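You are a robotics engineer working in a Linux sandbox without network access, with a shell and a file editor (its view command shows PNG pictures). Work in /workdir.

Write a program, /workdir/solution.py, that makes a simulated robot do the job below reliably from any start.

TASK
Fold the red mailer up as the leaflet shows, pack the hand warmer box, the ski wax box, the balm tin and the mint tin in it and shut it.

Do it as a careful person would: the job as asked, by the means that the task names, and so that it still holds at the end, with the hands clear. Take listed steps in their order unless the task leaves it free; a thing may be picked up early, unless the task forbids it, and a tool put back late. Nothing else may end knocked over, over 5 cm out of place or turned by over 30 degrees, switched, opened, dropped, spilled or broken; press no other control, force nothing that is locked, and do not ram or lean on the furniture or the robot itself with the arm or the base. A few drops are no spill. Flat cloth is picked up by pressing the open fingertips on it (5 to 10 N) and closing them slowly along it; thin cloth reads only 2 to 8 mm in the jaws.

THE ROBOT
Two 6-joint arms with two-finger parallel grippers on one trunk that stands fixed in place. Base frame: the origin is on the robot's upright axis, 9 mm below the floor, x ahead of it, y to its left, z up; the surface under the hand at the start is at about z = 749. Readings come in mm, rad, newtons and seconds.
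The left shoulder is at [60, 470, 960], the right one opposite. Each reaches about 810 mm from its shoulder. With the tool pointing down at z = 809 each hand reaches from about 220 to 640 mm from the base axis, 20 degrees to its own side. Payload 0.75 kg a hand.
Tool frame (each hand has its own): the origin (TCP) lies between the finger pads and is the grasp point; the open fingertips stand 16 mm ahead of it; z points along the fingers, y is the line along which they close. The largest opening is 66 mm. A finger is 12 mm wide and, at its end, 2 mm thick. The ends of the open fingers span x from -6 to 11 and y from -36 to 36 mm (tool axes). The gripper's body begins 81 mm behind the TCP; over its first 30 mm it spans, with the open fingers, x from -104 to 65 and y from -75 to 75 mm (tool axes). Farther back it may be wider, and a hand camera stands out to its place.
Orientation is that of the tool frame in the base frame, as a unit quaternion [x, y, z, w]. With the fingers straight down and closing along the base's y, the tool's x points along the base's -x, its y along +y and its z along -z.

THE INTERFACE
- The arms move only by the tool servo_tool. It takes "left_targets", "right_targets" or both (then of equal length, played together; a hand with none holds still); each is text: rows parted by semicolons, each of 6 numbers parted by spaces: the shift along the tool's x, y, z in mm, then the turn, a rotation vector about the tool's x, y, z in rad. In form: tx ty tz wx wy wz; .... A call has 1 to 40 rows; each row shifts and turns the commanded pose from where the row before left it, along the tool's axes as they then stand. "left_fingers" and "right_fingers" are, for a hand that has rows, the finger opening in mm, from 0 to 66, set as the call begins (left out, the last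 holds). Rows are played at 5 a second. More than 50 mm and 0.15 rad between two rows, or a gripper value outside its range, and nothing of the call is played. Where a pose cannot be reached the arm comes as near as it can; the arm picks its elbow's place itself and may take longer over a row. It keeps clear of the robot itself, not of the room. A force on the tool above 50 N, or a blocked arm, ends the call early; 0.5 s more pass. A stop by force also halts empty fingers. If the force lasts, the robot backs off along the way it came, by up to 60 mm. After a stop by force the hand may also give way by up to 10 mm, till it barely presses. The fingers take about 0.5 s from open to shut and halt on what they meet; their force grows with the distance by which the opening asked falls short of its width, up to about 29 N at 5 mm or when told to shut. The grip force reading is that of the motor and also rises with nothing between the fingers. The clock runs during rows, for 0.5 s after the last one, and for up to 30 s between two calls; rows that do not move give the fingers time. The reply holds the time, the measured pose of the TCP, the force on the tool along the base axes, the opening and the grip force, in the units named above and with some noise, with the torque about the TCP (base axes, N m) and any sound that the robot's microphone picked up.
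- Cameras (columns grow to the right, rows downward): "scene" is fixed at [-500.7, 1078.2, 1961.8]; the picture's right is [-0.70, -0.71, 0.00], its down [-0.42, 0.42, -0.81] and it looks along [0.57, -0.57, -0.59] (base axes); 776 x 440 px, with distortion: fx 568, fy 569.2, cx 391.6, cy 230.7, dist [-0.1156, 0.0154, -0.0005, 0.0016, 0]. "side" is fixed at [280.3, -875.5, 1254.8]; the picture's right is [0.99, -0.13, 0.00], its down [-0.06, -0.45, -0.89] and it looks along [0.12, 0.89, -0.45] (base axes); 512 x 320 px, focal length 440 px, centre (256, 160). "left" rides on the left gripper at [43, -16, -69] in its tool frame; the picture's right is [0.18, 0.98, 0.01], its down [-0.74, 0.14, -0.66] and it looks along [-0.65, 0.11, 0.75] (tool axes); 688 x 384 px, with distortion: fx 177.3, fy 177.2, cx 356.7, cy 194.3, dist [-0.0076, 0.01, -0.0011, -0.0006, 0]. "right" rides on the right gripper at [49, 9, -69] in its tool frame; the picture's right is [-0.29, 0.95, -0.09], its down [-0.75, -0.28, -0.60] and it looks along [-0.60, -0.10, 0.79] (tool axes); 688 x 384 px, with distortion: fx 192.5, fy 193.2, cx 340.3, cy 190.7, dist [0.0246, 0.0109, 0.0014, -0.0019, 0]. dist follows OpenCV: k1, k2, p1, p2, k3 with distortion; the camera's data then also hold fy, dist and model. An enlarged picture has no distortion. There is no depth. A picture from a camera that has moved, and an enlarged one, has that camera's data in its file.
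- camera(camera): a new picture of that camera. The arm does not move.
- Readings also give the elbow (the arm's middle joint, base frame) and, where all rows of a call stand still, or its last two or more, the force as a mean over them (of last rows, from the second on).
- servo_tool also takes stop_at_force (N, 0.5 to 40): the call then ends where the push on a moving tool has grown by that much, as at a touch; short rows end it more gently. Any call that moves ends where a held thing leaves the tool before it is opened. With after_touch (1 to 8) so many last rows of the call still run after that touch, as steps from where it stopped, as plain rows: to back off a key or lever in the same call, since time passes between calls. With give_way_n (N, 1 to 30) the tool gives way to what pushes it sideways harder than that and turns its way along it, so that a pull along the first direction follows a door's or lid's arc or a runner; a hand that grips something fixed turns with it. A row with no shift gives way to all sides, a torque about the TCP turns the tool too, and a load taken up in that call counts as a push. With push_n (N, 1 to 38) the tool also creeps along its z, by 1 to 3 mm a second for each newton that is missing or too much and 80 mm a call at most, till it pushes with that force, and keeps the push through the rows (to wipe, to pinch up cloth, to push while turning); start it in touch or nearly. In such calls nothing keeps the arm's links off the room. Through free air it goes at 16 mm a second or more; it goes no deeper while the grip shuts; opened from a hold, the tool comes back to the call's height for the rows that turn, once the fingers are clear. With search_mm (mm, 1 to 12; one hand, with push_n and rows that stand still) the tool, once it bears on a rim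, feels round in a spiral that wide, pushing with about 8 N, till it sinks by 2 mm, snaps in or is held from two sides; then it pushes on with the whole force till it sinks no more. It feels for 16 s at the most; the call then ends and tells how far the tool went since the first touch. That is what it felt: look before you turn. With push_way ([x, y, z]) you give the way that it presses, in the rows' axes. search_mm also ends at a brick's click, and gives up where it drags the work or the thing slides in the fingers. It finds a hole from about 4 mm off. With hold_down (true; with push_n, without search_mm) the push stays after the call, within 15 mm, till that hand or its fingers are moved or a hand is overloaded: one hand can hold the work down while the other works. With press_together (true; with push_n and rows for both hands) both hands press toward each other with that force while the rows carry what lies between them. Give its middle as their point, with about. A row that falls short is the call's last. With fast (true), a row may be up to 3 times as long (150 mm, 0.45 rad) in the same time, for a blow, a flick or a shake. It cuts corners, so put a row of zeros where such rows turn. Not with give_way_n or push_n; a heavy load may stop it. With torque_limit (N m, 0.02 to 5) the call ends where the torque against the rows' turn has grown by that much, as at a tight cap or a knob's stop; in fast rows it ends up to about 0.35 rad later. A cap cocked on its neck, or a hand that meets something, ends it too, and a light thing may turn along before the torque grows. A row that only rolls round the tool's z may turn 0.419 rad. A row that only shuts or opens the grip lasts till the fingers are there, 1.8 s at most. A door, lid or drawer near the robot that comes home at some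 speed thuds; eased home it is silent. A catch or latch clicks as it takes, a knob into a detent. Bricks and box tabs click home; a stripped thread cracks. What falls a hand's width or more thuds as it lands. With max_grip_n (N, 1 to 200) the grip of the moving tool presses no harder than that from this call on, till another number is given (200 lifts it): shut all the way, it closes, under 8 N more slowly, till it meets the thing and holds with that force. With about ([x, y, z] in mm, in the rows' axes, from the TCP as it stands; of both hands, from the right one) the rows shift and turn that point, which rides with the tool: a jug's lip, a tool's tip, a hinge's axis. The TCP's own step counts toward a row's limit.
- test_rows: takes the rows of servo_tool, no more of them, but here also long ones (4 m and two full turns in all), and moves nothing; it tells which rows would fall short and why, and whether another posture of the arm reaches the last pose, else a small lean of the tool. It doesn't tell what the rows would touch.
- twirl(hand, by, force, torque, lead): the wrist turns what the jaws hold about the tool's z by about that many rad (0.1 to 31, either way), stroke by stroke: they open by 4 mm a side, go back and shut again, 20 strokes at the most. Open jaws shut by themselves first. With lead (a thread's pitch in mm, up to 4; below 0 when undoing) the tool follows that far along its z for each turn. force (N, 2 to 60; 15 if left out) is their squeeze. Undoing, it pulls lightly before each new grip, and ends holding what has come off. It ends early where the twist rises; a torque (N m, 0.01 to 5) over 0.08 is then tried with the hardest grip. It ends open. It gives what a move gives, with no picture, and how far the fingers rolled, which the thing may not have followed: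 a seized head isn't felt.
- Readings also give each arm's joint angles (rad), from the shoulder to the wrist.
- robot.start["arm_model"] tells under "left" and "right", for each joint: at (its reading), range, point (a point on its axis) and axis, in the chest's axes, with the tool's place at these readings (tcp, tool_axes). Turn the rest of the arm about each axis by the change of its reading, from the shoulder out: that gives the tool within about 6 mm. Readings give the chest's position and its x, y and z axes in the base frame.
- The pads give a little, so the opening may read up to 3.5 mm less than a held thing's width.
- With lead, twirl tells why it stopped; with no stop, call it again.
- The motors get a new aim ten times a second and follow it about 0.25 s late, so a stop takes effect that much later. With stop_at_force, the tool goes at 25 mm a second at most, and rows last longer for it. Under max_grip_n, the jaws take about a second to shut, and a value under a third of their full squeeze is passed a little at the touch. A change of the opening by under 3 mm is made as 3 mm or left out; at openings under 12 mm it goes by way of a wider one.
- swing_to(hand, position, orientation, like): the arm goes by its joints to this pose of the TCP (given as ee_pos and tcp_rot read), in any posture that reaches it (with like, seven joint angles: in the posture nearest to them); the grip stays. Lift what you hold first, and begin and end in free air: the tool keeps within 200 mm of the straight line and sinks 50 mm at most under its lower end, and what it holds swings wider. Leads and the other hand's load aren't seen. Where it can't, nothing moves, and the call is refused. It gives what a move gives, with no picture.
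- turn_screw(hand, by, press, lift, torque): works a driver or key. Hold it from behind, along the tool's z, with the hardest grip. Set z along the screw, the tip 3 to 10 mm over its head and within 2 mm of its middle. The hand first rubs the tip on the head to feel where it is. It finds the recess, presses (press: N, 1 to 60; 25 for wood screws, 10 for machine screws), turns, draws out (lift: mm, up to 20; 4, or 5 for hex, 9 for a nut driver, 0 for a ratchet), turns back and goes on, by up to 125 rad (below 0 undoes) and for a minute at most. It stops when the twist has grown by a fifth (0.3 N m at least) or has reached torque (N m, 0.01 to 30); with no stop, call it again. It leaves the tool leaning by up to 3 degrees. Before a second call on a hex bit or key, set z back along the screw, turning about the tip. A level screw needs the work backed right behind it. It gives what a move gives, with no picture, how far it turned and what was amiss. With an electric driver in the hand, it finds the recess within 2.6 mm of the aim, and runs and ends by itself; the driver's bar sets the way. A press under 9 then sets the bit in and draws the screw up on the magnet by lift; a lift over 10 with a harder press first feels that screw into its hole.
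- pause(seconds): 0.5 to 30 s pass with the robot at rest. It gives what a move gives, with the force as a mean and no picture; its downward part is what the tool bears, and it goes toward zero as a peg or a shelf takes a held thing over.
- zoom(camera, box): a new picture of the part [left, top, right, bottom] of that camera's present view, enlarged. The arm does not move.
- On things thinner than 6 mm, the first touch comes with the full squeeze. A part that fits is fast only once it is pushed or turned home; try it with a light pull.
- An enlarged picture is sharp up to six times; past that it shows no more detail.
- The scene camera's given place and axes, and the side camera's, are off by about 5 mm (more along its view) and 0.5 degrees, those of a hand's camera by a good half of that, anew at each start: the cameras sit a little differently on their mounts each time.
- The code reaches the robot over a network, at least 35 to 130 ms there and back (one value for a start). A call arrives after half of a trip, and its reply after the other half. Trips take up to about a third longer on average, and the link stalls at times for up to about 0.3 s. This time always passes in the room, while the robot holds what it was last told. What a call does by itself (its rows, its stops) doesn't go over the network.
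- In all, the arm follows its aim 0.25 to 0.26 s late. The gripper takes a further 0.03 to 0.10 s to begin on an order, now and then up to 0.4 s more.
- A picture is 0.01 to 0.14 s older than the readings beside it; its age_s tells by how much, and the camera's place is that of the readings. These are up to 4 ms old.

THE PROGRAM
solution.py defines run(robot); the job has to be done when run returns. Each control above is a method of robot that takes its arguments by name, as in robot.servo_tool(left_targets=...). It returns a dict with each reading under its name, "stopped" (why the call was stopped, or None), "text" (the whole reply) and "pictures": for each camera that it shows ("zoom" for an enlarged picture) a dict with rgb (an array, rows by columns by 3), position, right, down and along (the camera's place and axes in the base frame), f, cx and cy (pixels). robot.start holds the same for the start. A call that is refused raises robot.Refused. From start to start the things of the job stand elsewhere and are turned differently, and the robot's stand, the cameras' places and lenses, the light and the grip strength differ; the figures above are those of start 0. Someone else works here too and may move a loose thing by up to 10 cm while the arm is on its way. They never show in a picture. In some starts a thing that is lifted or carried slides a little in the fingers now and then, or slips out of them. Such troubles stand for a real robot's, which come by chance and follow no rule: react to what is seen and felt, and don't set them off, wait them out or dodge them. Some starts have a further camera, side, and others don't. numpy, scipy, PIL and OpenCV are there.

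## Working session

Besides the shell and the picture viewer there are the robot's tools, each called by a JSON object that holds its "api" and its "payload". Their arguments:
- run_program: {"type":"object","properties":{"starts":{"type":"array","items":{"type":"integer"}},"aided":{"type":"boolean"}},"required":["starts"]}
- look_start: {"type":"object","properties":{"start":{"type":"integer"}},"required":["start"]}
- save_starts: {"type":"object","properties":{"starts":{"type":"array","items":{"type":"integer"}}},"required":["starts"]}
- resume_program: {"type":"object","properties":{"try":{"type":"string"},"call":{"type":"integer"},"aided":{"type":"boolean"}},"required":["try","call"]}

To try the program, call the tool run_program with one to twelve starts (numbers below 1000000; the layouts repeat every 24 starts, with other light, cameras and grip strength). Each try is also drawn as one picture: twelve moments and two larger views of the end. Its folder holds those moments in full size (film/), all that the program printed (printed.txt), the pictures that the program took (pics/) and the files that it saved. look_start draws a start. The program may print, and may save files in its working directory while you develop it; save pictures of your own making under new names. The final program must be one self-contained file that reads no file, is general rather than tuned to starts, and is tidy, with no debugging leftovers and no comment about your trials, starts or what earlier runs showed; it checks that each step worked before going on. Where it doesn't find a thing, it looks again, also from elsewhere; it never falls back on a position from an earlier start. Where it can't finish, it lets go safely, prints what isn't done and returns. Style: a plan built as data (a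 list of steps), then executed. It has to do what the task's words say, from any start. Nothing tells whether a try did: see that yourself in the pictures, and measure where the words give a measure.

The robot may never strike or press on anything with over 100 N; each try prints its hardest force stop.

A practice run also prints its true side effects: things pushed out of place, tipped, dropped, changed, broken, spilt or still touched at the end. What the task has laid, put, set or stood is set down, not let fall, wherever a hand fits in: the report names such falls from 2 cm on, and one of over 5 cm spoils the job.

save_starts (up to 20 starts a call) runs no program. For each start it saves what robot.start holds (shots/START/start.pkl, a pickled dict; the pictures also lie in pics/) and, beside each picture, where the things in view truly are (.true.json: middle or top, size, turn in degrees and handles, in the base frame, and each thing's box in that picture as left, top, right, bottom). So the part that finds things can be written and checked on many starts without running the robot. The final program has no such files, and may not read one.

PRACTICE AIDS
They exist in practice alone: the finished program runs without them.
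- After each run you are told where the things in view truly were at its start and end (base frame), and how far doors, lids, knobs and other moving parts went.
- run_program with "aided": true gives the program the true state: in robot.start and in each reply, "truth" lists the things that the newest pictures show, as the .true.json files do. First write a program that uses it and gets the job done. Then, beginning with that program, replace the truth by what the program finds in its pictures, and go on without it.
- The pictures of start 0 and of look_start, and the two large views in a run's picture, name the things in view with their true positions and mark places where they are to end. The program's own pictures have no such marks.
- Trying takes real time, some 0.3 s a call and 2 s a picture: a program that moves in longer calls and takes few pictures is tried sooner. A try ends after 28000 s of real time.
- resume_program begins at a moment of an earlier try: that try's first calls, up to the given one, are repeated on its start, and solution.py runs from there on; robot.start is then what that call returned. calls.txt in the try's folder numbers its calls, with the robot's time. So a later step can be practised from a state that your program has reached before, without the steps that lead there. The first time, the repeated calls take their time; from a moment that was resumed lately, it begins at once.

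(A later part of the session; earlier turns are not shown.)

View /tmp/scene.png

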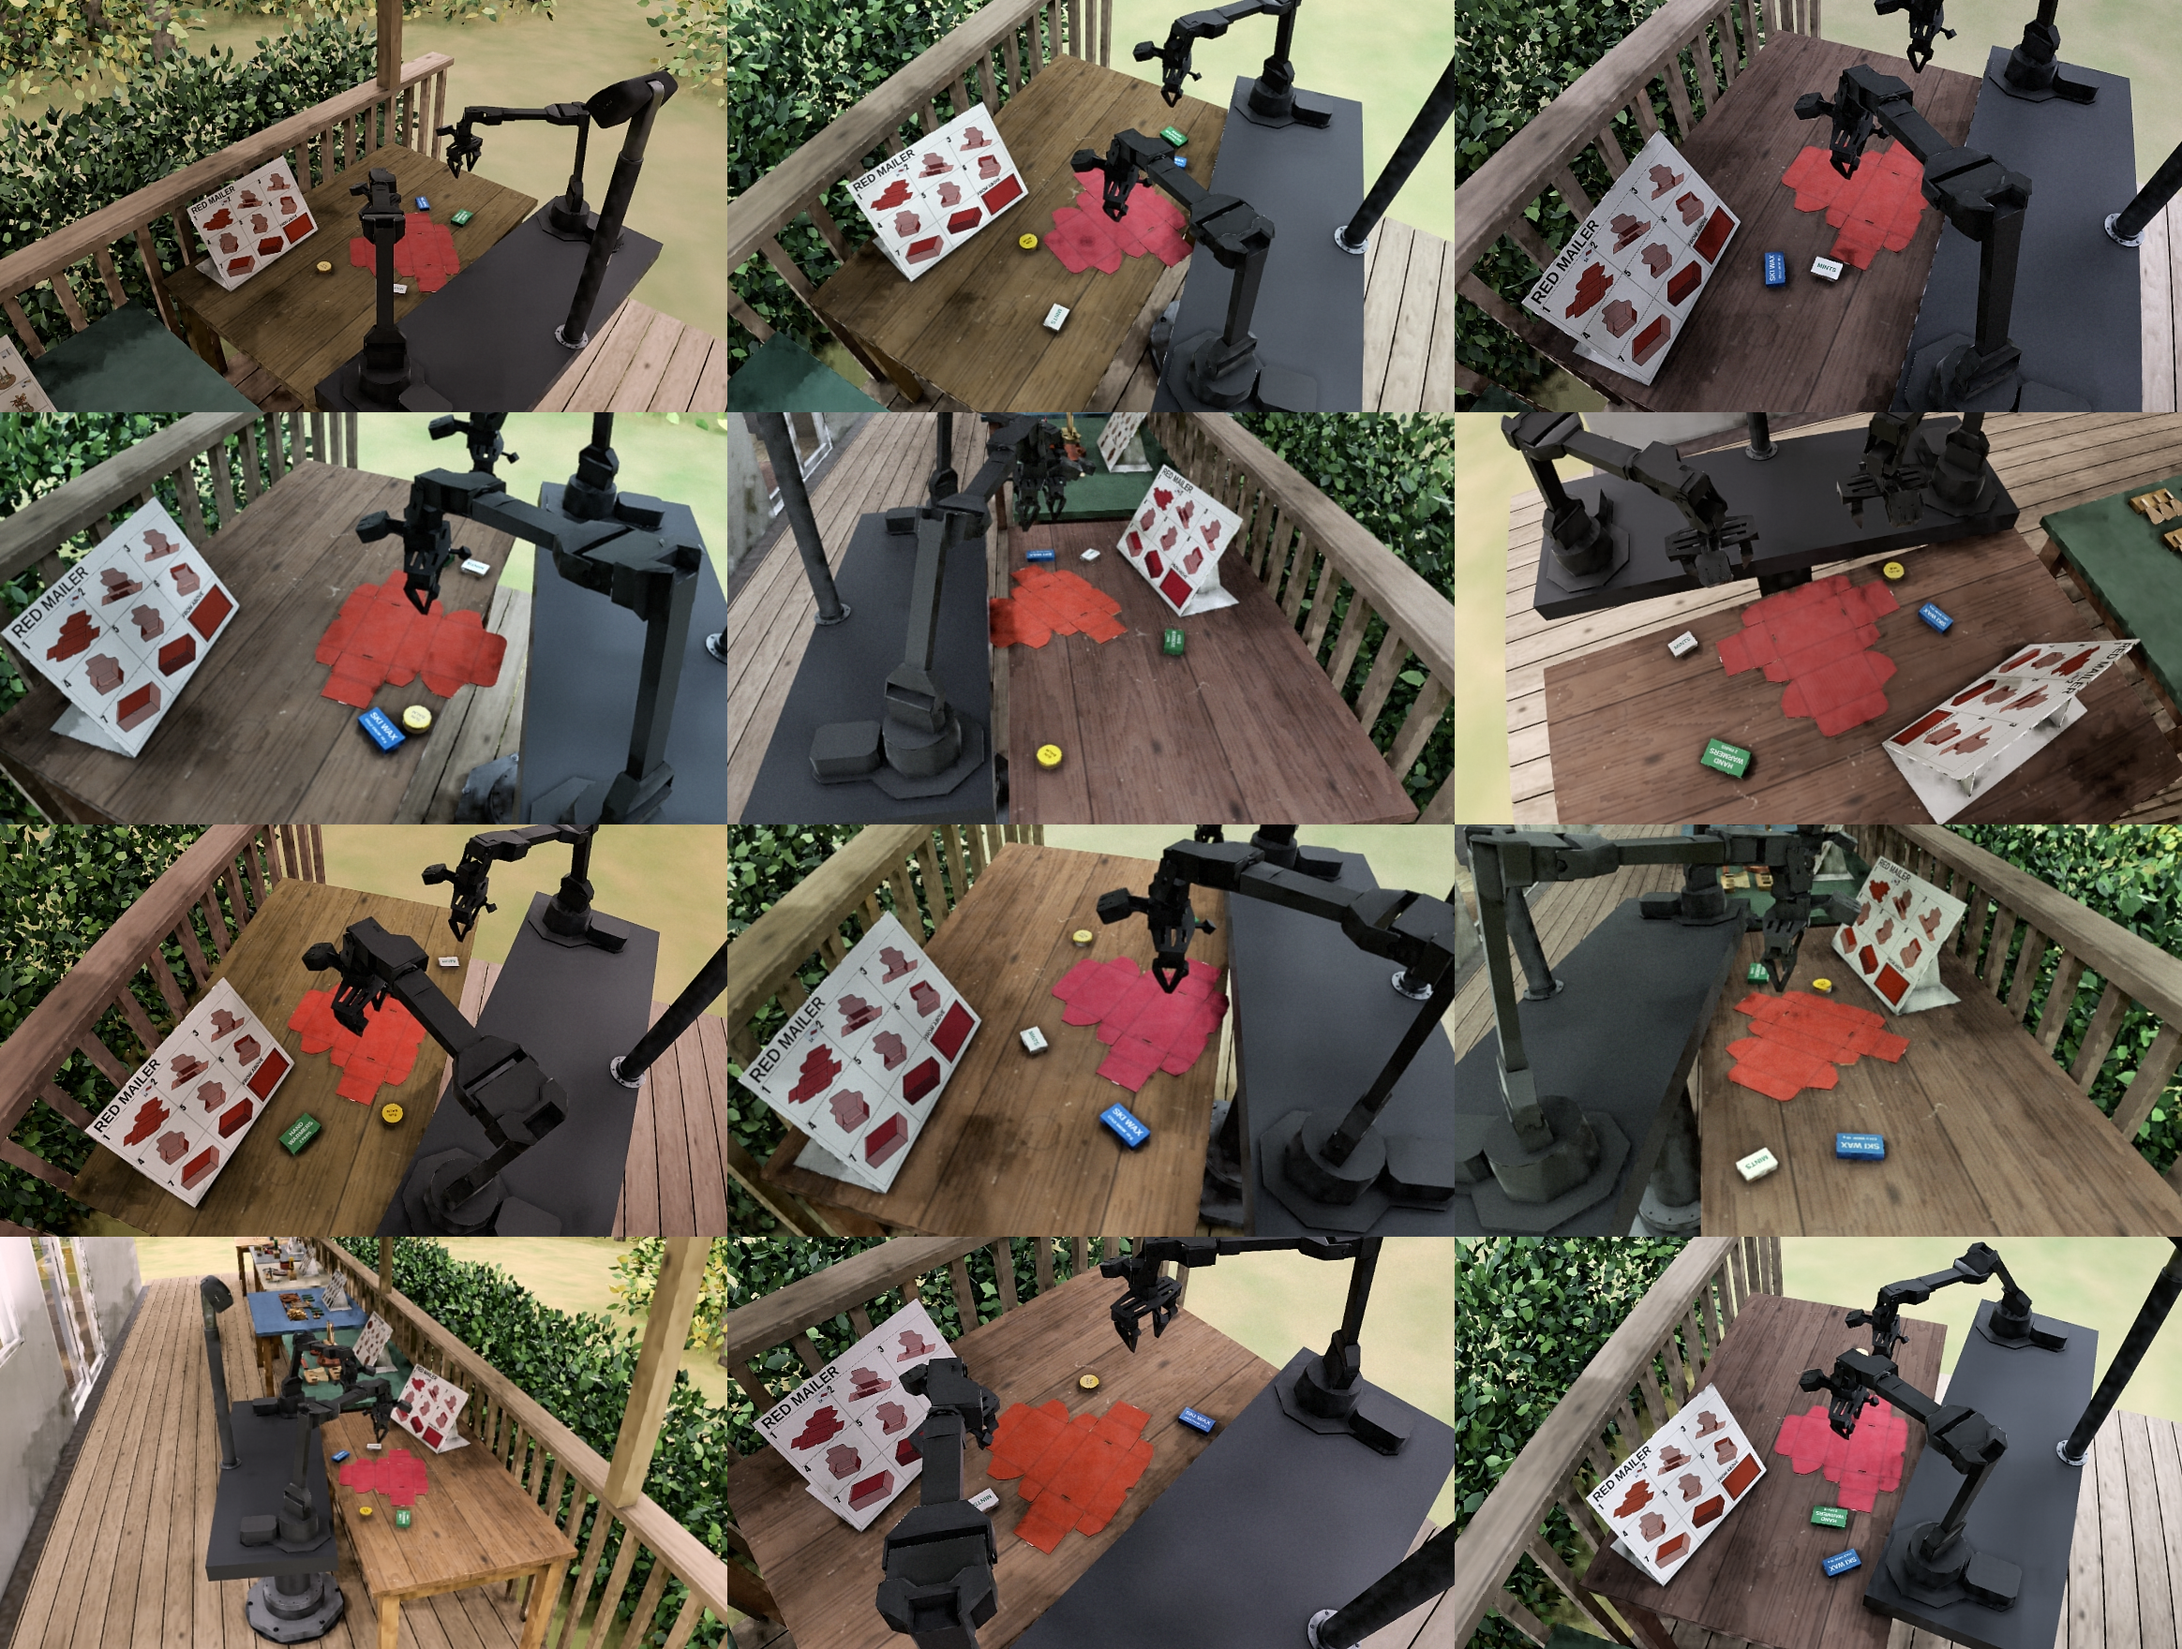

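View /tmp/side.png

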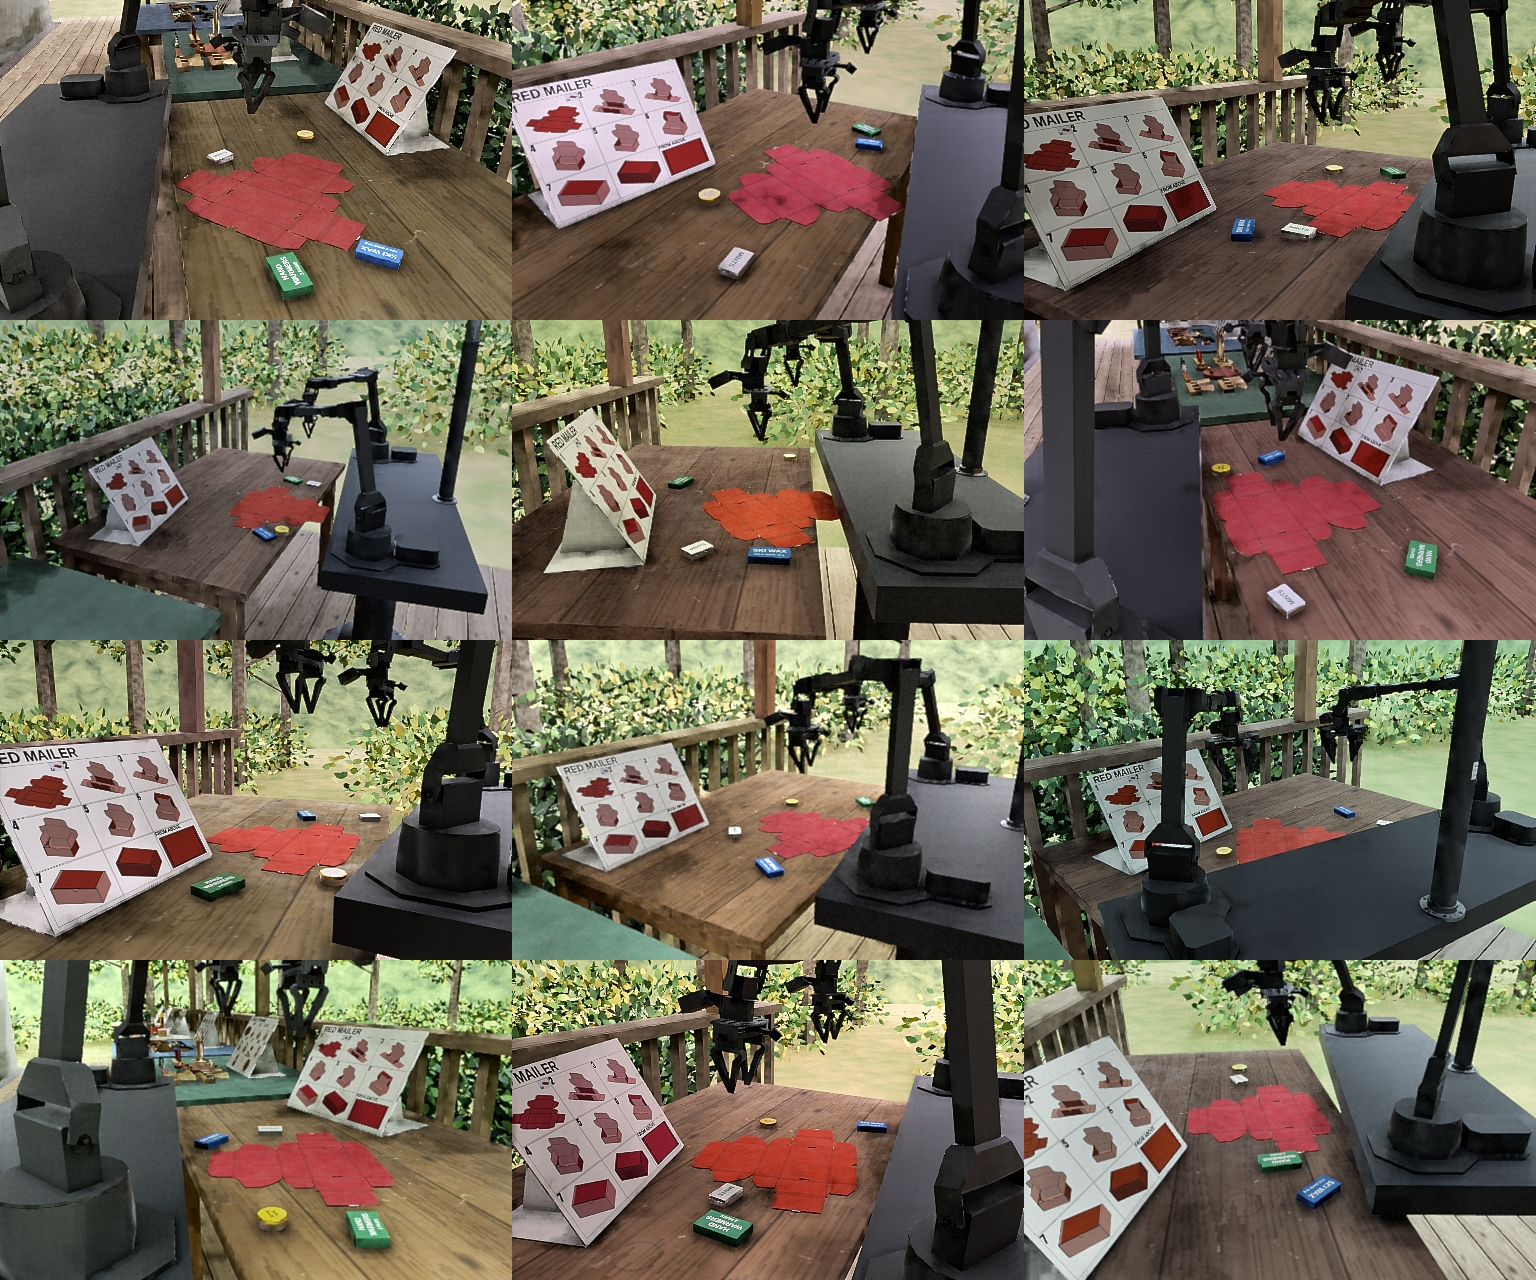

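```bash
cd /workdir; cat > solution.py <<'E'
import numpy as np, pickle
from PIL import Image
def run(robot):
    for i,(cam,box) in enumerate([('side',[0,90,110,170]),('side',[70,90,190,170]),('side',[0,150,110,240]),('side',[80,140,220,230]),('side',[0,200,120,300]),('side',[0,90,230,300]),('scene',[290,150,480,310]),('side',[260,0,420,100])]):
        r=robot.zoom(camera=cam,box=box)
        p=r['pictures']['zoom']
        print(r['text'][:300], p['rgb'].shape,{k:v for k,v in p.items() if k!='rgb'})
        Image.fromarray(p['rgb']).save(f'z{i}.png')
    print(r.get('truth'))
E
```

```text
(no output)
```

{"api": "run_program", "payload": {"starts": [6], "aided": true}}

```text
start 6: the program ran to its end; ended at 1 s after 8 calls; force stops 0; side effects: none; picture: runs/002_start6/film.png
truly, at the start (base frame, mm): red mailer middle [402.0, 118.0, 742.0], turned -84.0 degrees; hand warmer box middle [440.0, 470.0, 750.0], turned -103.0 degrees; red mailer inside top [406.0, 118.0, 744.0], turned -84.0 degrees; ski wax box middle [520.0, -150.0, 750.0], turned 126.0 degrees; balm tin middle [271.0, 324.0, 751.0], turned 32.0 degrees; mint tin middle [338.0, -217.0, 750.0], turned -149.0 degrees; red mailer right front ear middle [336.0, -3.0, 742.0], turned to -0.0 degrees (shut 90.0, open 0.0); red mailer right wall top middle [419.0, -36.0, 742.0], turned to -0.0 degrees (shut 90.0, open 0.0); red mailer right outer wall middle [415.0, -4.0, 742.0], turned to -0.0 degrees (shut 90.0, open 0.0); red mailer right inner wall middle [423.0, -67.0, 742.0], turned to -0.0 degrees (shut 90.0, open 0.0); red mailer left inner wall middle [381.0, 303.0, 742.0], turned to -0.0 degrees (shut 90.0, open 0.0); red mailer left wall top middle [384.0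, 272.0, 742.0], turned to -0.0 degrees (shut 90.0, open 0.0); red mailer front wall middle [322.0, 109.0, 742.0], turned to 0.0 degrees (shut 90.0, open 0.0); red mailer left outer wall middle [388.0, 240.0, 742.0], turned to -0.0 degrees (shut 90.0, open 0.0); red mailer left front ear middle [311.0, 221.0, 742.0], turned to -0.0 degrees (shut 90.0, open 0.0); red mailer left back ear middle [468.0, 238.0, 742.0], turned to 0.0 degrees (shut 90.0, open 0.0)
truly, at the end (base frame, mm): red mailer middle [402.0, 118.0, 742.0], turned -84.0 degrees; hand warmer box middle [440.0, 470.0, 750.0], turned -103.0 degrees; red mailer inside top [406.0, 118.0, 744.0], turned -84.0 degrees; ski wax box middle [520.0, -150.0, 750.0], turned 126.0 degrees; balm tin middle [271.0, 324.0, 751.0], turned 32.0 degrees; mint tin middle [338.0, -217.0, 750.0], turned -149.0 degrees; red mailer right front ear middle [336.0, -3.0, 742.0], turned to -0.0 degrees (shut 90.0, open 0.0); red mailer right wall top middle [419.0, -36.0, 742.0], turned to -0.0 degrees (shut 90.0, open 0.0); red mailer right outer wall middle [415.0, -4.0, 742.0], turned to -0.0 degrees (shut 90.0, open 0.0); red mailer right inner wall middle [423.0, -67.0, 742.0], turned to -0.0 degrees (shut 90.0, open 0.0); red mailer left inner wall middle [381.0, 303.0, 742.0], turned to -0.0 degrees (shut 90.0, open 0.0); red mailer left wall top middle [384.0, 272.0, 742.0], turned to -0.0 degrees (shut 90.0, open 0.0); red mailer front wall middle [322.0, 109.0, 742.0], turned to 0.0 degrees (shut 90.0, open 0.0); red mailer left outer wall middle [388.0, 240.0, 742.0], turned to -0.0 degrees (shut 90.0, open 0.0); red mailer left front ear middle [311.0, 221.0, 742.0], turned to -0.0 degrees (shut 90.0, open 0.0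); red mailer left back ear middle [468.0, 238.0, 742.0], turned to 0.0 degrees (shut 90.0, open 0.0)
truly, parts that move: red mailer right front ear turns from 90 (shut) to 0 (open) degrees: -0 at the start, -0 to -0 on the way, -0 at the end; red mailer right wall top turns from 90 (shut) to 0 (open) degrees: -0 at the start, -0 to -0 on the way, -0 at the end; red mailer right outer wall turns from 90 (shut) to 0 (open) degrees: -0 at the start, -0 to -0 on the way, -0 at the end; red mailer right inner wall turns from 90 (shut) to 0 (open) degrees: -0 at the start, -0 to -0 on the way, -0 at the end; red mailer left inner wall turns from 90 (shut) to 0 (open) degrees: -0 at the start, -0 to -0 on the way, -0 at the end; red mailer left wall top turns from 90 (shut) to 0 (open) degrees: -0 at the start, -0 to -0 on the way, -0 at the end; red mailer front wall turns from 90 (shut) to 0 (open) degrees: 0 at the start, 0 to 0 on the way, 0 at the end; red mailer left outer wall turns from 90 (shut) to 0 (open) degrees: -0 at the start, -0 to -0 on the way, -0 at the end
, 'yaw': -84.0}, {'name': 'ski wax box', 'centre': [520.0, -150.0, 750.0], 'size': [77.0, 41.0, 17.0], 'yaw': 126.0, 'tilt': 0, 'foot_top_z': [741.0, 758.0]}, {'name': 'balm tin', 'centre': [271.0, 324.0, 751.0], 'size': [51.0, 51.0, 19.0], 'yaw': 32.0, 'tilt': 0, 'foot_top_z': [741.0, 760.0]}, {'name': 'mint tin', 'centre': [338.0, -217.0, 750.0], 'size': [58.0, 39.0, 17.0], 'yaw': -149.0, 'tilt': 0, 'foot_top_z': [741.0, 758.0]}, {'name': 'red mailer right front ear', 'centre': [336.0, -3.0, 742.0], 'handles': [[341.0, -19.0, 742.0]], 'moves': 'turns', 'axis': [-0.99, -0.11, 0.0], 'pivot': [331.0, 19.0, 742.0], 'now': -0.0, 'shut_open': [90.0, 0.0]}, {'name': 'red mailer right wall top', 'centre': [419.0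, -36.0, 742.0], 'moves': 'turns', 'axis': [-0.99, -0.11, 0.0], 'pivot': [419.0, -32.0, 742.0], 'now': -0.0, 'shut_open': [90.0, 0.0]}, {'name': 'red mailer right outer wall', 'centre': [415.0, -4.0, 742.0], 'moves': 'turns', 'axis': [-0.99, -0.11, 0.0], 'pivot': [412.0, 25.0, 742.0], 'now': -0.0, 'shut_open': [90.0, 0.0]}, {'name': 'red mailer right inner wall', 'centre': [423.0, -67.0, 742.0], 'handles': [[425.0, -88.0, 742.0]], 'moves': 'turns', 'axis': [-0.99, -0.11, 0.0], 'pivot': [419.0, -39.0, 742.0], 'now': -0.0, 'shut_open': [90.0, 0.0]}, {'name': 'red mailer left inner wall', 'centre': [381.0, 303.0, 742.0], 'handles': [[379.0, 324.0, 742.0]], 'moves': 'turns', 'axis': [0.99, 0.11, 0.0], 'pivot': [384.0, 275.0, 742.0], 'now': -0.0, 'shut_open': [90.0, 0.0]}, {'name': 'red mailer left wall top', 'centre': [384.0, 272.0, 742.0], 'moves': 'turns', 'axis': [0.99, 0.11, 0.0], 'pivot': [385.0, 268.0, 742.0], 'now': -0.0, 'shut_open': [90.0, 0.0]}, {'name': 'red mailer front wall', 'centre': [322.0, 109.0, 742.0], 'moves': 'turns', 'axis': [-0.11, 0.99, 0.0], 'pivot': [351.0, 112.0, 742.0], 'now': 0.0, 'shut_open': [90.0, 0.0]}, {'name': 'red mailer left outer wall', 'centre': [388.0, 240.0, 742.0], 'moves': 'turns', 'axis': [0.99, 0.11, 0.0], 'pivot': [391.0, 211.0, 742.0], 'now': -0.0, 'shut_open': [90.0, 0.0]}, {'name': 'red mailer left front ear', 'centre': [311.0, 221.0, 742.0], 'handles': [[312.0, 238.0, 742.0]], 'moves': 'turns', 'axis': [0.99, 0.11, 0.0], 'pivot': [311.0, 198.0, 742.0], 'now': -0.0, 'shut_open': [90.0, 0.0]}, {'name': 'red mailer left back ear', 'centre': [468.0, 238.0, 742.0], 'handles': [[462.0, 255.0, 742.0]], 'moves': 'turns', 'axis': [0.99, 0.11, 0.0], 'pivot': [472.0, 216.0, 742.0], 'now': 0.0, 'shut_open': [90.0, 0.0]}]
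```

{"api": "save_starts", "payload": {"starts": [12,13,14,15,16,17,18,19,20,21,22,23]}}

```text
shots/12: start.pkl, pics/000_scene.true.json, pics/000_right.true.json, pics/000_left.true.json, pics/000_side.true.json
shots/13: start.pkl, pics/000_scene.true.json, pics/000_right.true.json, pics/000_left.true.json, pics/000_side.true.json
shots/14: start.pkl, pics/000_scene.true.json, pics/000_right.true.json, pics/000_left.true.json, pics/000_side.true.json
shots/15: start.pkl, pics/000_scene.true.json, pics/000_right.true.json, pics/000_left.true.json, pics/000_side.true.json
shots/16: start.pkl, pics/000_scene.true.json, pics/000_right.true.json, pics/000_left.true.json, pics/000_side.true.json
shots/17: start.pkl, pics/000_scene.true.json, pics/000_right.true.json, pics/000_left.true.json, pics/000_side.true.json
shots/18: start.pkl, pics/000_scene.true.json, pics/000_right.true.json, pics/000_left.true.json, pics/000_side.true.json
shots/19: start.pkl, pics/000_scene.true.json, pics/000_right.true.json, pics/000_left.true.json, pics/000_side.true.json
shots/20: start.pkl, pics/000_scene.true.json, pics/000_right.true.json, pics/000_left.true.json, pics/000_side.true.json
shots/21: start.pkl, pics/000_scene.true.json, pics/000_right.true.json, pics/000_left.true.json, pics/000_side.true.json
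shots/22: start.pkl, pics/000_scene.true.json, pics/000_right.true.json, pics/000_left.true.json, pics/000_side.true.json
shots/23: start.pkl, pics/000_scene.true.json, pics/000_right.true.json, pics/000_left.true.json, pics/000_side.true.json
```

```bash
cd /workdir; ls -R runs/002_start6 | head -50; head -c 1500 runs/002_start6/printed.txt; cat > /tmp/s.py <<'E'
import json,glob,pickle
for s in range(24):
    d={}
    for f in glob.glob(f'shots/{s}/pics/*.true.json'):
        for t in json.load(open(f))['things']:
            d.setdefault(t['name'],t)
    st=pickle.load(open(f'shots/{s}/start.pkl','rb'))
    m=d['red mailer']
    print(s,m['centre'],m['yaw'],m['size'],[ (n[:4],[int(x) for x in d[n]['centre'][:2]]) for n in ('hand warmer box','ski wax box','balm tin','mint tin') if n in d], [int(x) for x in st['pictures']['scene']['position']],int(st['pictures']['scene']['f']),[int(x) for x in st['pictures']['side']['position']], st['arm_model']['left']['point'][1], st['chest position'])
E
python3 /tmp/s.py
```

```text
runs/002_start6:
calls.txt
film
film.png
pics
printed.txt
solution.py
z0.png
z1.png
z2.png
z3.png
z4.png
z5.png
z6.png
z7.png

runs/002_start6/film:
00_0s.png
01_0s.png
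02_0s.png
03_0s.png
04_0s.png
05_0s.png
06_1s.png
07_1s.png
08_1s.png
09_1s.png
10_1s.png
11_1s.png

runs/002_start6/pics:
000_left.json
000_left.png
000_right.json
000_right.png
000_scene.json
000_scene.png
000_side.json
000_side.png
001_zoom.json
001_zoom.png
002_zoom.json
002_zoom.png
003_zoom.json
003_zoom.png
004_zoom.json
004_zoom.png
005_zoom.json
005_zoom.png
006_zoom.json
4.00 times; it has an f, cx and cy of its own (320, 512, 3) {'position': array([  11.4, 1112.6, 1056.3]), 'right': array([-0.8745, -0.485 ,  0.    ]), 'down': array([-0.0906,  0.1633, -0.9824]), 'along': array([ 0.4765, -0.8591, -0.1867]), 'f': 1758.4, 'cx': 1024.0, 'cy': 280.0, 'age_s': 0.103}
4.00 times; it has an f, cx and cy of its own (320, 512, 3) {'position': array([  11.4, 1112.6, 1056.3]), 'right': array([-0.8745, -0.485 ,  0.    ]), 'down': array([-0.0906,  0.1633, -0.9824]), 'along': array([ 0.4765, -0.8591, -0.1867]), 'f': 1758.4, 'cx': 760.0, 'cy': 280.0, 'age_s': 0.089}
3.56 times; it has an f, cx and cy of its own (320, 512, 3) {'position': array([  11.4, 1112.6, 1056.3]), 'right': array([-0.8745, -0.485 ,  0.    ]), 'down': array([-0.0906,  0.1633, -0.9824]), 'along': array([ 0.4765, -0.8591, -0.1867]), 'f': 1563.0, 'cx': 910.2, 'cy': 35.6, 'age_s': 0.095}
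3.56 times; it has an f, cx and cy of its own (320, 512, 3) {'position': array([  11.4, 1112.6, 1056.3]), 'right': array([-0.8745, -0.485 ,  0.    ]), 'down': array([-0.0906,  0.1633, -0.9824]), 'along': array([ 0.4765, -0.8591, -0.1867]), 'f': 1563.0, 'cx': 632.9, 'cy': 71.1, 'age_s': 0.091}
3.20 times; it has an f, cx and cy of its own (320, 512, 3) {'position': array([  11.4, 1112.6, 1056.3]), 'right': array([-0.8745, -0.485 ,  0.    ]), 'down': array([-0.0906,  0.1633, -0.9824]), 'along': array([ 0.4765, -0.8591, -0.1867]), 'f': 1406.7, 'cx': 819.2, 'cy': -128.0, 'age_s': 0.077}
1.52 times; it has an f, 0 [394.0, -85.0, 750.0] -41.0 [186.0, 103.0, 3.0] [('hand', [404, -317]), ('ski ', [573, -285]), ('balm', [561, 237]), ('mint', [317, 140])] [-500, 1078, 1961] 568 [280, -875, 1254] [60.0, 470.0, 0.0] [0.1, -0.1, 960.1]
1 [377.0, 11.0, 737.0] -33.0 [186.0, 103.0, 3.0] [('hand', [325, -325]), ('ski ', [301, -211]), ('balm', [607, 218]), ('mint', [453, 403])] [195, 920, 1880] 545 [192, 927, 1252] [60.0, 470.0, 0.0] [0.0, -0.2, 960.0]
2 [336.0, 29.0, 738.0] -96.0 [186.0, 103.0, 3.0] [('hand', [338, -277]), ('ski ', [502, 321]), ('balm', [509, -220]), ('mint', [393, 279])] [212, 763, 1661] 491 [26, 1044, 1109] [60.0, 470.0, 0.0] [-0.1, 0.1, 960.1]
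3 [483.0, 46.0, 751.0] 85.0 [186.0, 103.0, 3.0] [('hand', [420, -251]), ('ski ', [417, 305]), ('balm', [361, 265]), ('mint', [317, -225])] [293, 827, 1513] 551 [69, 1649, 1497] [60.0, 470.0, 0.0] [-0.1, 0.1, 960.0]
4 [387.0, 106.0, 747.0] 119.0 [186.0, 103.0, 3.0] [('hand', [634, -131]), ('ski ', [343, 356]), ('balm', [284, -449]), ('mint', [498, 334])] [237, -1125, 1585] 568 [328, 1184, 1184] [60.0, 470.0, 0.0] [-0.1, -0.0, 960.0]
5 [324.0, 19.0, 746.0] -79.0 [186.0, 103.0, 3.0] [('hand', [589, -208]), ('ski ', [378, 308]), ('balm', [228, 253]), ('mint', [310, -273])] [857, -61, 1665] 488 [206, -804, 1260] [60.0, 470.0, 0.0] [0.0, -0.1, 960.0]
6 [402.0, 118.0, 742.0] -84.0 [186.0, 103.0, 3.0] [('hand', [440, 470]), ('ski ', [520, -150]), ('balm', [271, 324]), ('mint', [338, -217])] [117, 737, 1709] 457 [11, 1112, 1056] [60.0, 470.0, 0.0] [0.0, -0.1, 960.2]
7 [319.0, 85.0, 749.0] -114.0 [186.0, 103.0, 3.0] [('hand', [288, -291]), ('ski ', [380, 382]), ('balm', [539, -160]), ('mint', [587, 201])] [370, 895, 1553] 551 [-72, 1336, 1272] [60.0, 470.0, 0.0] [-0.0, 0.2, 959.9]
8 [418.0, 45.0, 733.0] 154.0 [186.0, 103.0, 3.0] [('hand', [248, 269]), ('ski ', [503, -327]), ('balm', [425, 207]), ('mint', [333, -374])] [437, -847, 1366] 494 [-691, 684, 1347] [60.0, 470.0, 0.0] [0.2, -0.0, 960.1]
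9 [499.0, -24.0, 733.0] 81.0 [186.0, 103.0, 3.0] [('hand', [447, -326]), ('ski ', [258, 153]), ('balm', [313, -269]), ('mint', [420, 214])] [87, -1871, 1982] 568 [165, -885, 1077] [60.0, 470.0, 0.0] [-0.2, 0.0, 960.0]
10 [364.0, -8.0, 745.0] -80.0 [186.0, 103.0, 3.0] [('hand', [419, 312]), ('ski ', [263, -281]), ('balm', [536, -197]), ('mint', [465, 210])] [-52, 426, 1658] 520 [117, 888, 1174] [60.0, 470.0, 0.0] [-0.1, -0.2, 960.1]
11 [335.0, 147.0, 751.0] -79.0 [186.0, 103.0, 3.0] [('hand', [342, 409]), ('ski ', [263, 518]), ('balm', [492, -212]), ('mint', [482, -98])] [94, 1071, 1930] 556 [334, 1161, 1227] [60.0, 470.0, 0.0] [-0.0, 0.1, 959.9]
12 [401.0, -147.0, 750.0] -100.0 [186.0, 103.0, 3.0] [('hand', [398, -443]), ('ski ', [585, 220]), ('balm', [539, 124]), ('mint', [489, -369])] [323, 472, 1620] 454 [166, 752, 1081] [60.0, 470.0, 0.0] [0.1, -0.1, 960.0]
13 [399.0, 8.0, 745.0] 43.0 [186.0, 103.0, 3.0] [('hand', [297, -314]), ('ski ', [517, -161]), ('balm', [326, 296]), ('mint', [264, 383])] [460, -1153, 2042] 573 [565, -763, 1231] [60.0, 470.0, 0.0] [0.0, 0.1, 960.0]
14 [357.0, 6.0, 735.0] -93.0 [186.0, 103.0, 3.0] [('hand', [453, -316]), ('ski ', [340, -300]), ('balm', [326, 293]), ('mint', [445, 304])] [157, 726, 1506] 508 [-41, 1223, 1169] [60.0, 470.0, 0.0] [0.0, -0.1, 960.0]
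15 [325.0, -63.0, 736.0] -113.0 [186.0, 103.0, 3.0] [('hand', [367, -431]), ('ski ', [307, 280]), ('balm', [231, 129]), ('mint', [435, -314])] [-254, 349, 1486] 562 [197, -922, 1198] [60.0, 470.0, 0.0] [-0.1, -0.1, 960.0]
16 [315.0, -32.0, 733.0] -66.0 [186.0, 103.0, 3.0] [('hand', [335, 385]), ('ski ', [444, -364]), ('balm', [597, -126]), ('mint', [362, 194])] [52, 804, 1452] 540 [931, -670, 1307] [60.0, 470.0, 0.0] [-0.0, 0.1, 959.9]
17 [439.0, -74.0, 734.0] 72.0 [186.0, 103.0, 3.0] [('hand', [593, -220]), ('ski ', [282, 259]), ('balm', [476, 229]), ('mint', [459, -424])] [297, -760, 1538] 439 [225, -1315, 1189] [60.0, 470.0, 0.0] [0.0, 0.0, 959.9]
18 [375.0, -51.0, 749.0] -84.0 [186.0, 103.0, 3.0] [('hand', [384, -456]), ('ski ', [356, 210]), ('balm', [536, 172]), ('mint', [473, -390])] [980, -128, 1595] 520 [206, -948, 1165] [60.0, 470.0, 0.0] [-0.1, -0.2, 959.8]
19 [362.0, -117.0, 742.0] -93.0 [186.0, 103.0, 3.0] [('hand', [340, -412]), ('ski ', [387, 230]), ('balm', [477, -376]), ('mint', [500, 192])] [1010, 308, 1559] 465 [161, 846, 1292] [60.0, 470.0, 0.0] [-0.1, 0.0, 959.9]
20 [318.0, 216.0, 739.0] -120.0 [186.0, 103.0, 3.0] [('hand', [423, -240]), ('ski ', [313, 456]), ('balm', [416, 460]), ('mint', [303, -190])] [-227, 909, 1726] 568 [223, -795, 1083] [60.0, 470.0, 0.0] [0.0, -0.1, 960.0]
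21 [491.0, -148.0, 738.0] 90.0 [186.0, 103.0, 3.0] [('hand', [374, -428]), ('ski ', [422, 155]), ('balm', [612, 227]), ('mint', [511, -485])] [987, -38, 1694] 507 [47, 1060, 1387] [60.0, 470.0, 0.0] [0.0, -0.0, 960.1]
22 [445.0, -32.0, 749.0] 108.0 [186.0, 103.0, 3.0] [('hand', [353, 248]), ('ski ', [617, -139]), ('balm', [431, 345]), ('mint', [356, -359])] [144, 770, 1432] 492 [853, -709, 1275] [60.0, 470.0, 0.0] [0.0, 0.1, 960.0]
23 [331.0, 185.0, 749.0] -80.0 [186.0, 103.0, 3.0] [('hand', [361, -159]), ('ski ', [545, -193]), ('balm', [317, 547]), ('mint', [484, 408])] [88, 835, 1464] 389 [490, -692, 1244] [60.0, 470.0, 0.0] [0.0, 0.0, 960.1]
```

View /workdir/runs/002_start6/z5.png

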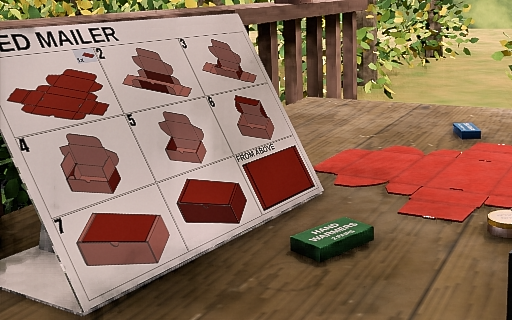

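```bash
cd /workdir; cat > solution.py <<'E'
import numpy as np, pickle
from PIL import Image
def run(robot):
    cs=[(60,92),(155,72),(228,62),(88,165),(185,137),(255,117),(122,240),(210,200),(277,180)]
    ims=[]
    for i,(u,v) in enumerate(cs):
        u=u/1.524; v=v/1.524+90
        box=[int(max(0,u-42)),int(v-26),int(max(0,u-42))+85,int(v-26)+53]
        r=robot.zoom(camera='side',box=box)
        ims.append(r['pictures']['zoom']['rgb'])
    Image.fromarray(np.vstack([np.hstack(ims[i*3:i*3+3]) for i in range(3)])).save('leaf.png')
E
```

```text
(no output)
```

{"api": "run_program", "payload": {"starts": [6]}}

```text
start 6: the program ran to its end; ended at 1 s after 9 calls; force stops 0; side effects: none; picture: runs/004_start6/film.png
truly, at the start (base frame, mm): red mailer middle [402.0, 118.0, 742.0], turned -84.0 degrees; hand warmer box middle [440.0, 470.0, 750.0], turned -103.0 degrees; red mailer inside top [406.0, 118.0, 744.0], turned -84.0 degrees; ski wax box middle [520.0, -150.0, 750.0], turned 126.0 degrees; balm tin middle [271.0, 324.0, 751.0], turned 32.0 degrees; mint tin middle [338.0, -217.0, 750.0], turned -149.0 degrees; red mailer right front ear middle [336.0, -3.0, 742.0], turned to -0.0 degrees (shut 90.0, open 0.0); red mailer right wall top middle [419.0, -36.0, 742.0], turned to -0.0 degrees (shut 90.0, open 0.0); red mailer right outer wall middle [415.0, -4.0, 742.0], turned to -0.0 degrees (shut 90.0, open 0.0); red mailer right inner wall middle [423.0, -67.0, 742.0], turned to -0.0 degrees (shut 90.0, open 0.0); red mailer left inner wall middle [381.0, 303.0, 742.0], turned to -0.0 degrees (shut 90.0, open 0.0); red mailer left wall top middle [384.0, 272.0, 742.0], turned to -0.0 degrees (shut 90.0, open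 0.0); red mailer front wall middle [322.0, 109.0, 742.0], turned to 0.0 degrees (shut 90.0, open 0.0); red mailer left outer wall middle [388.0, 240.0, 742.0], turned to -0.0 degrees (shut 90.0, open 0.0); red mailer left front ear middle [311.0, 221.0, 742.0], turned to -0.0 degrees (shut 90.0, open 0.0); red mailer left back ear middle [468.0, 238.0, 742.0], turned to 0.0 degrees (shut 90.0, open 0.0)
truly, at the end (base frame, mm): red mailer middle [402.0, 118.0, 742.0], turned -84.0 degrees; hand warmer box middle [440.0, 470.0, 750.0], turned -103.0 degrees; red mailer inside top [406.0, 118.0, 744.0], turned -84.0 degrees; ski wax box middle [520.0, -150.0, 750.0], turned 126.0 degrees; balm tin middle [271.0, 324.0, 751.0], turned 32.0 degrees; mint tin middle [338.0, -217.0, 750.0], turned -149.0 degrees; red mailer right front ear middle [336.0, -3.0, 742.0], turned to -0.0 degrees (shut 90.0, open 0.0); red mailer right wall top middle [419.0, -36.0, 742.0], turned to -0.0 degrees (shut 90.0, open 0.0); red mailer right outer wall middle [415.0, -4.0, 742.0], turned to -0.0 degrees (shut 90.0, open 0.0); red mailer right inner wall middle [423.0, -67.0, 742.0], turned to -0.0 degrees (shut 90.0, open 0.0); red mailer left inner wall middle [381.0, 303.0, 742.0], turned to -0.0 degrees (shut 90.0, open 0.0); red mailer left wall top middle [384.0, 272.0, 742.0], turned to -0.0 degrees (shut 90.0, open 0.0); red mailer front wall middle [322.0, 109.0, 742.0], turned to 0.0 degrees (shut 90.0, open 0.0); red mailer left outer wall middle [388.0, 240.0, 742.0], turned to -0.0 degrees (shut 90.0, open 0.0); red mailer left front ear middle [311.0, 221.0, 742.0], turned to -0.0 degrees (shut 90.0, open 0.0); red mailer left back ear middle [468.0, 238.0, 742.0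], turned to 0.0 degrees (shut 90.0, open 0.0)
truly, parts that move: red mailer right front ear turns from 90 (shut) to 0 (open) degrees: -0 at the start, -0 to -0 on the way, -0 at the end; red mailer right wall top turns from 90 (shut) to 0 (open) degrees: -0 at the start, -0 to -0 on the way, -0 at the end; red mailer right outer wall turns from 90 (shut) to 0 (open) degrees: -0 at the start, -0 to -0 on the way, -0 at the end; red mailer right inner wall turns from 90 (shut) to 0 (open) degrees: -0 at the start, -0 to -0 on the way, -0 at the end; red mailer left inner wall turns from 90 (shut) to 0 (open) degrees: -0 at the start, -0 to -0 on the way, -0 at the end; red mailer left wall top turns from 90 (shut) to 0 (open) degrees: -0 at the start, -0 to -0 on the way, -0 at the end; red mailer front wall turns from 90 (shut) to 0 (open) degrees: 0 at the start, 0 to 0 on the way, 0 at the end; red mailer left outer wall turns from 90 (shut) to 0 (open) degrees: -0 at the start, -0 to -0 on the way, -0 at the end
```

View /workdir/runs/003_start6/leaf.png

```text
The path /workdir/runs/003_start6/leaf.png does not exist. Please provide a valid path.
```

View /workdir/runs/004_start6/leaf.png

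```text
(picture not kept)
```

```bash
cd /workdir; python3 -c "
import pkgutil,sys;print([m.name for m in pkgutil.iter_modules() if 'site-packages' in str(m.module_finder.path)])"; which gcc g++ cc
cat > solution.py <<'E'
import numpy as np, pickle, os
from PIL import Image
def run(robot):
    print(os.getcwd())
    out=[]
    for u in (230,340,450):
        for v in (160,225,290):
            r=robot.zoom(camera='scene',box=[u,v,u+129,v+73])
            out.append(r['pictures']['zoom'])
    pickle.dump(out,open('z.pkl','wb'))
    r=robot.servo_tool(left_targets='0 0 10 0 0 0;0 0 10 0 0 0',left_fingers=0)
    print(r['text'][:1500]); print(list(r.keys()), list(r['pictures'].keys()), len(r.get('truth',[])))
    r=robot.test_rows(left_targets='0 0 10 0 0 0;0 -500 10 0 0 0')
    print(r['text'][:600])
E
```

```text
['OpenGL', 'PIL', 'absl', 'etils', 'fsspec', 'glfw', 'importlib_resources', 'mujoco', 'numpy', 'scipy', 'typing_extensions', 'zipp']which: no gcc in (/usr/local/sbin:/usr/local/bin:/usr/sbin:/usr/bin:/sbin:/bin)
which: no g++ in (/usr/local/sbin:/usr/local/bin:/usr/sbin:/usr/bin:/sbin:/bin)
which: no cc in (/usr/local/sbin:/usr/local/bin:/usr/sbin:/usr/bin:/sbin:/bin)
```

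{"api": "run_program", "payload": {"starts": [5], "aided": true}}

```text
start 5: the program ran to its end; ended at 2 s after 11 calls; force stops 0; side effects: none; picture: runs/005_start5/film.png
truly, at the start (base frame, mm): red mailer middle [324.0, 19.0, 746.0], turned -79.0 degrees; hand warmer box middle [589.0, -208.0, 752.0], turned -122.0 degrees; red mailer inside top [328.0, 20.0, 747.0], turned -79.0 degrees; ski wax box middle [378.0, 308.0, 753.0], turned -149.0 degrees; balm tin middle [228.0, 253.0, 753.0], turned 87.0 degrees; mint tin middle [310.0, -273.0, 752.0], turned 116.0 degrees; red mailer right wall top middle [353.0, -133.0, 746.0], turned to -0.0 degrees (shut 90.0, open 0.0); red mailer right outer wall middle [347.0, -101.0, 746.0], turned to -0.0 degrees (shut 90.0, open 0.0); red mailer right inner wall middle [359.0, -164.0, 746.0], turned to -0.0 degrees (shut 90.0, open 0.0); red mailer right front ear middle [267.0, -106.0, 746.0], turned to -0.0 degrees (shut 90.0, open 0.0); red mailer right back ear middle [423.0, -76.0, 746.0], turned to 0.0 degrees (shut 90.0, open 0.0); red mailer front wall middle [245.0, 4.0, 746.0], turned to 0.0 degrees (shut 90.0, open 0.0); red mailer left wall top middle [295.0, 171.0, 746.0], turned to -0.0 degrees (shut 90.0, open 0.0); red mailer left outer wall middle [301.0, 140.0, 746.0], turned to -0.0 degrees (shut 90.0, open 0.0); red mailer left inner wall middle [289.0, 202.0, 746.0], turned to -0.0 degrees (shut 90.0, open 0.0); red mailer left back ear middle [381.0, 144.0, 746.0], turned to 0.0 degrees (shut 90.0, open 0.0)
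truly, at the end (base frame, mm): red mailer middle [324.0, 19.0, 746.0], turned -79.0 degrees; hand warmer box middle [589.0, -208.0, 752.0], turned -122.0 degrees; red mailer inside top [328.0, 20.0, 747.0], turned -79.0 degrees; ski wax box middle [378.0, 308.0, 753.0], turned -149.0 degrees; balm tin middle [228.0, 253.0, 753.0], turned 87.0 degrees; mint tin middle [310.0, -273.0, 752.0], turned 116.0 degrees; red mailer right wall top middle [353.0, -133.0, 746.0], turned to -0.0 degrees (shut 90.0, open 0.0); red mailer right outer wall middle [347.0, -101.0, 746.0], turned to -0.0 degrees (shut 90.0, open 0.0); red mailer right inner wall middle [359.0, -164.0, 746.0], turned to -0.0 degrees (shut 90.0, open 0.0); red mailer right front ear middle [267.0, -106.0, 746.0], turned to -0.0 degrees (shut 90.0, open 0.0); red mailer right back ear middle [423.0, -76.0, 746.0], turned to 0.0 degrees (shut 90.0, open 0.0); red mailer left wall top middle [295.0, 171.0, 746.0], turned to -0.0 degrees (shut 90.0, open 0.0); red mailer left outer wall middle [301.0, 140.0, 746.0], turned to -0.0 degrees (shut 90.0, open 0.0); red mailer left inner wall middle [289.0, 202.0, 746.0], turned to -0.0 degrees (shut 90.0, open 0.0); red mailer left back ear middle [381.0, 144.0, 746.0], turned to 0.0 degrees (shut 90.0, open 0.0); red mailer left front ear middle [225.0, 115.0, 746.0], turned to -0.0 degrees (shut 90.0, open 0.0)
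truly, parts that move: red mailer right wall top turns from 90 (shut) to 0 (open) degrees: -0 at the start, -0 to -0 on the way, -0 at the end; red mailer right outer wall turns from 90 (shut) to 0 (open) degrees: -0 at the start, -0 to -0 on the way, -0 at the end; red mailer right inner wall turns from 90 (shut) to 0 (open) degrees: -0 at the start, -0 to -0 on the way, -0 at the end; red mailer right front ear turns from 90 (shut) to 0 (open) degrees: -0 at the start, -0 to -0 on the way, -0 at the end; red mailer right back ear turns from 90 (shut) to 0 (open) degrees: 0 at the start, 0 to 0 on the way, 0 at the end; red mailer front wall turns from 90 (shut) to 0 (open) degrees: 0 at the start, 0 to 0 on the way, 0 at the end; red mailer left wall top turns from 90 (shut) to 0 (open) degrees: -0 at the start, -0 to -0 on the way, -0 at the end; red mailer left outer wall turns from 90 (shut) to 0 (open) degrees: -0 at the start, -0 to -0 on the way, -0 at the end
/workdir/runs/005_start5
time_s: 1.5
left_ee_pos: [314.8, 162.7, 1037.3]
left_tcp_rot: [0.001, 1.0, 0.005, -0.003]
left_force: [3.2, -4.0, 3.8]
left_ft_torque: [0.14, 0.19, 0.0]
left_gripper_width: 0.0
left_grasp_force: 19.3
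left_joint angles: [0.88, 0.143, 0.0, 1.464, -0.002, 1.546, 0.876]
left_elbow: [125.1, 392.0, 1248.1]
right_ee_pos: [329.5, -130.0, 1012.4]
right_tcp_rot: [-0.001, 1.0, -0.005, -0.004]
right_force: [-1.6, -2.5, -2.0]
right_ft_torque: [0.2, -0.11, 0.02]
right_gripper_width: 66.0
right_grasp_force: 0.1
right_joint angles: [0.901, 0.269, 0.0, 1.372, 0.0, 1.513, 0.899]
right_elbow: [144.9, -362.0, 1232.9]
left joints allow a turn about the tool's z of: [3.84, -2.094]
chest position: [0.0, -0.1, 960.0]
chest axes: [[1.0, 0.0, 0.0], [0.0, 1.0, 0.0], [0.0, 0.0, 1.0]]
['stopped', 'text', 'time_s', 'left_ee_pos', 'left_tcp_rot', 'left_force', 'left_ft_torque', 'left_gripper_width', 'left_grasp_force', 'left_joint angles', 'left_elbow', 'right_ee_pos', 'right_tcp_rot', 'right_force', 'right_ft_torque', 'right_gripper_width', 'right_grasp_force', 'right_joint angles', 'right_elbow', "left joints allow a turn about the tool's z of", 'chest position', 'chest axes', 'truth', 'pictures'] [] 16
left hand would fall short: row 2 (row 2: the arm is stretched; short by 328.0 mm and 0.0 rad; no clear posture reaches the last pose from here)
```

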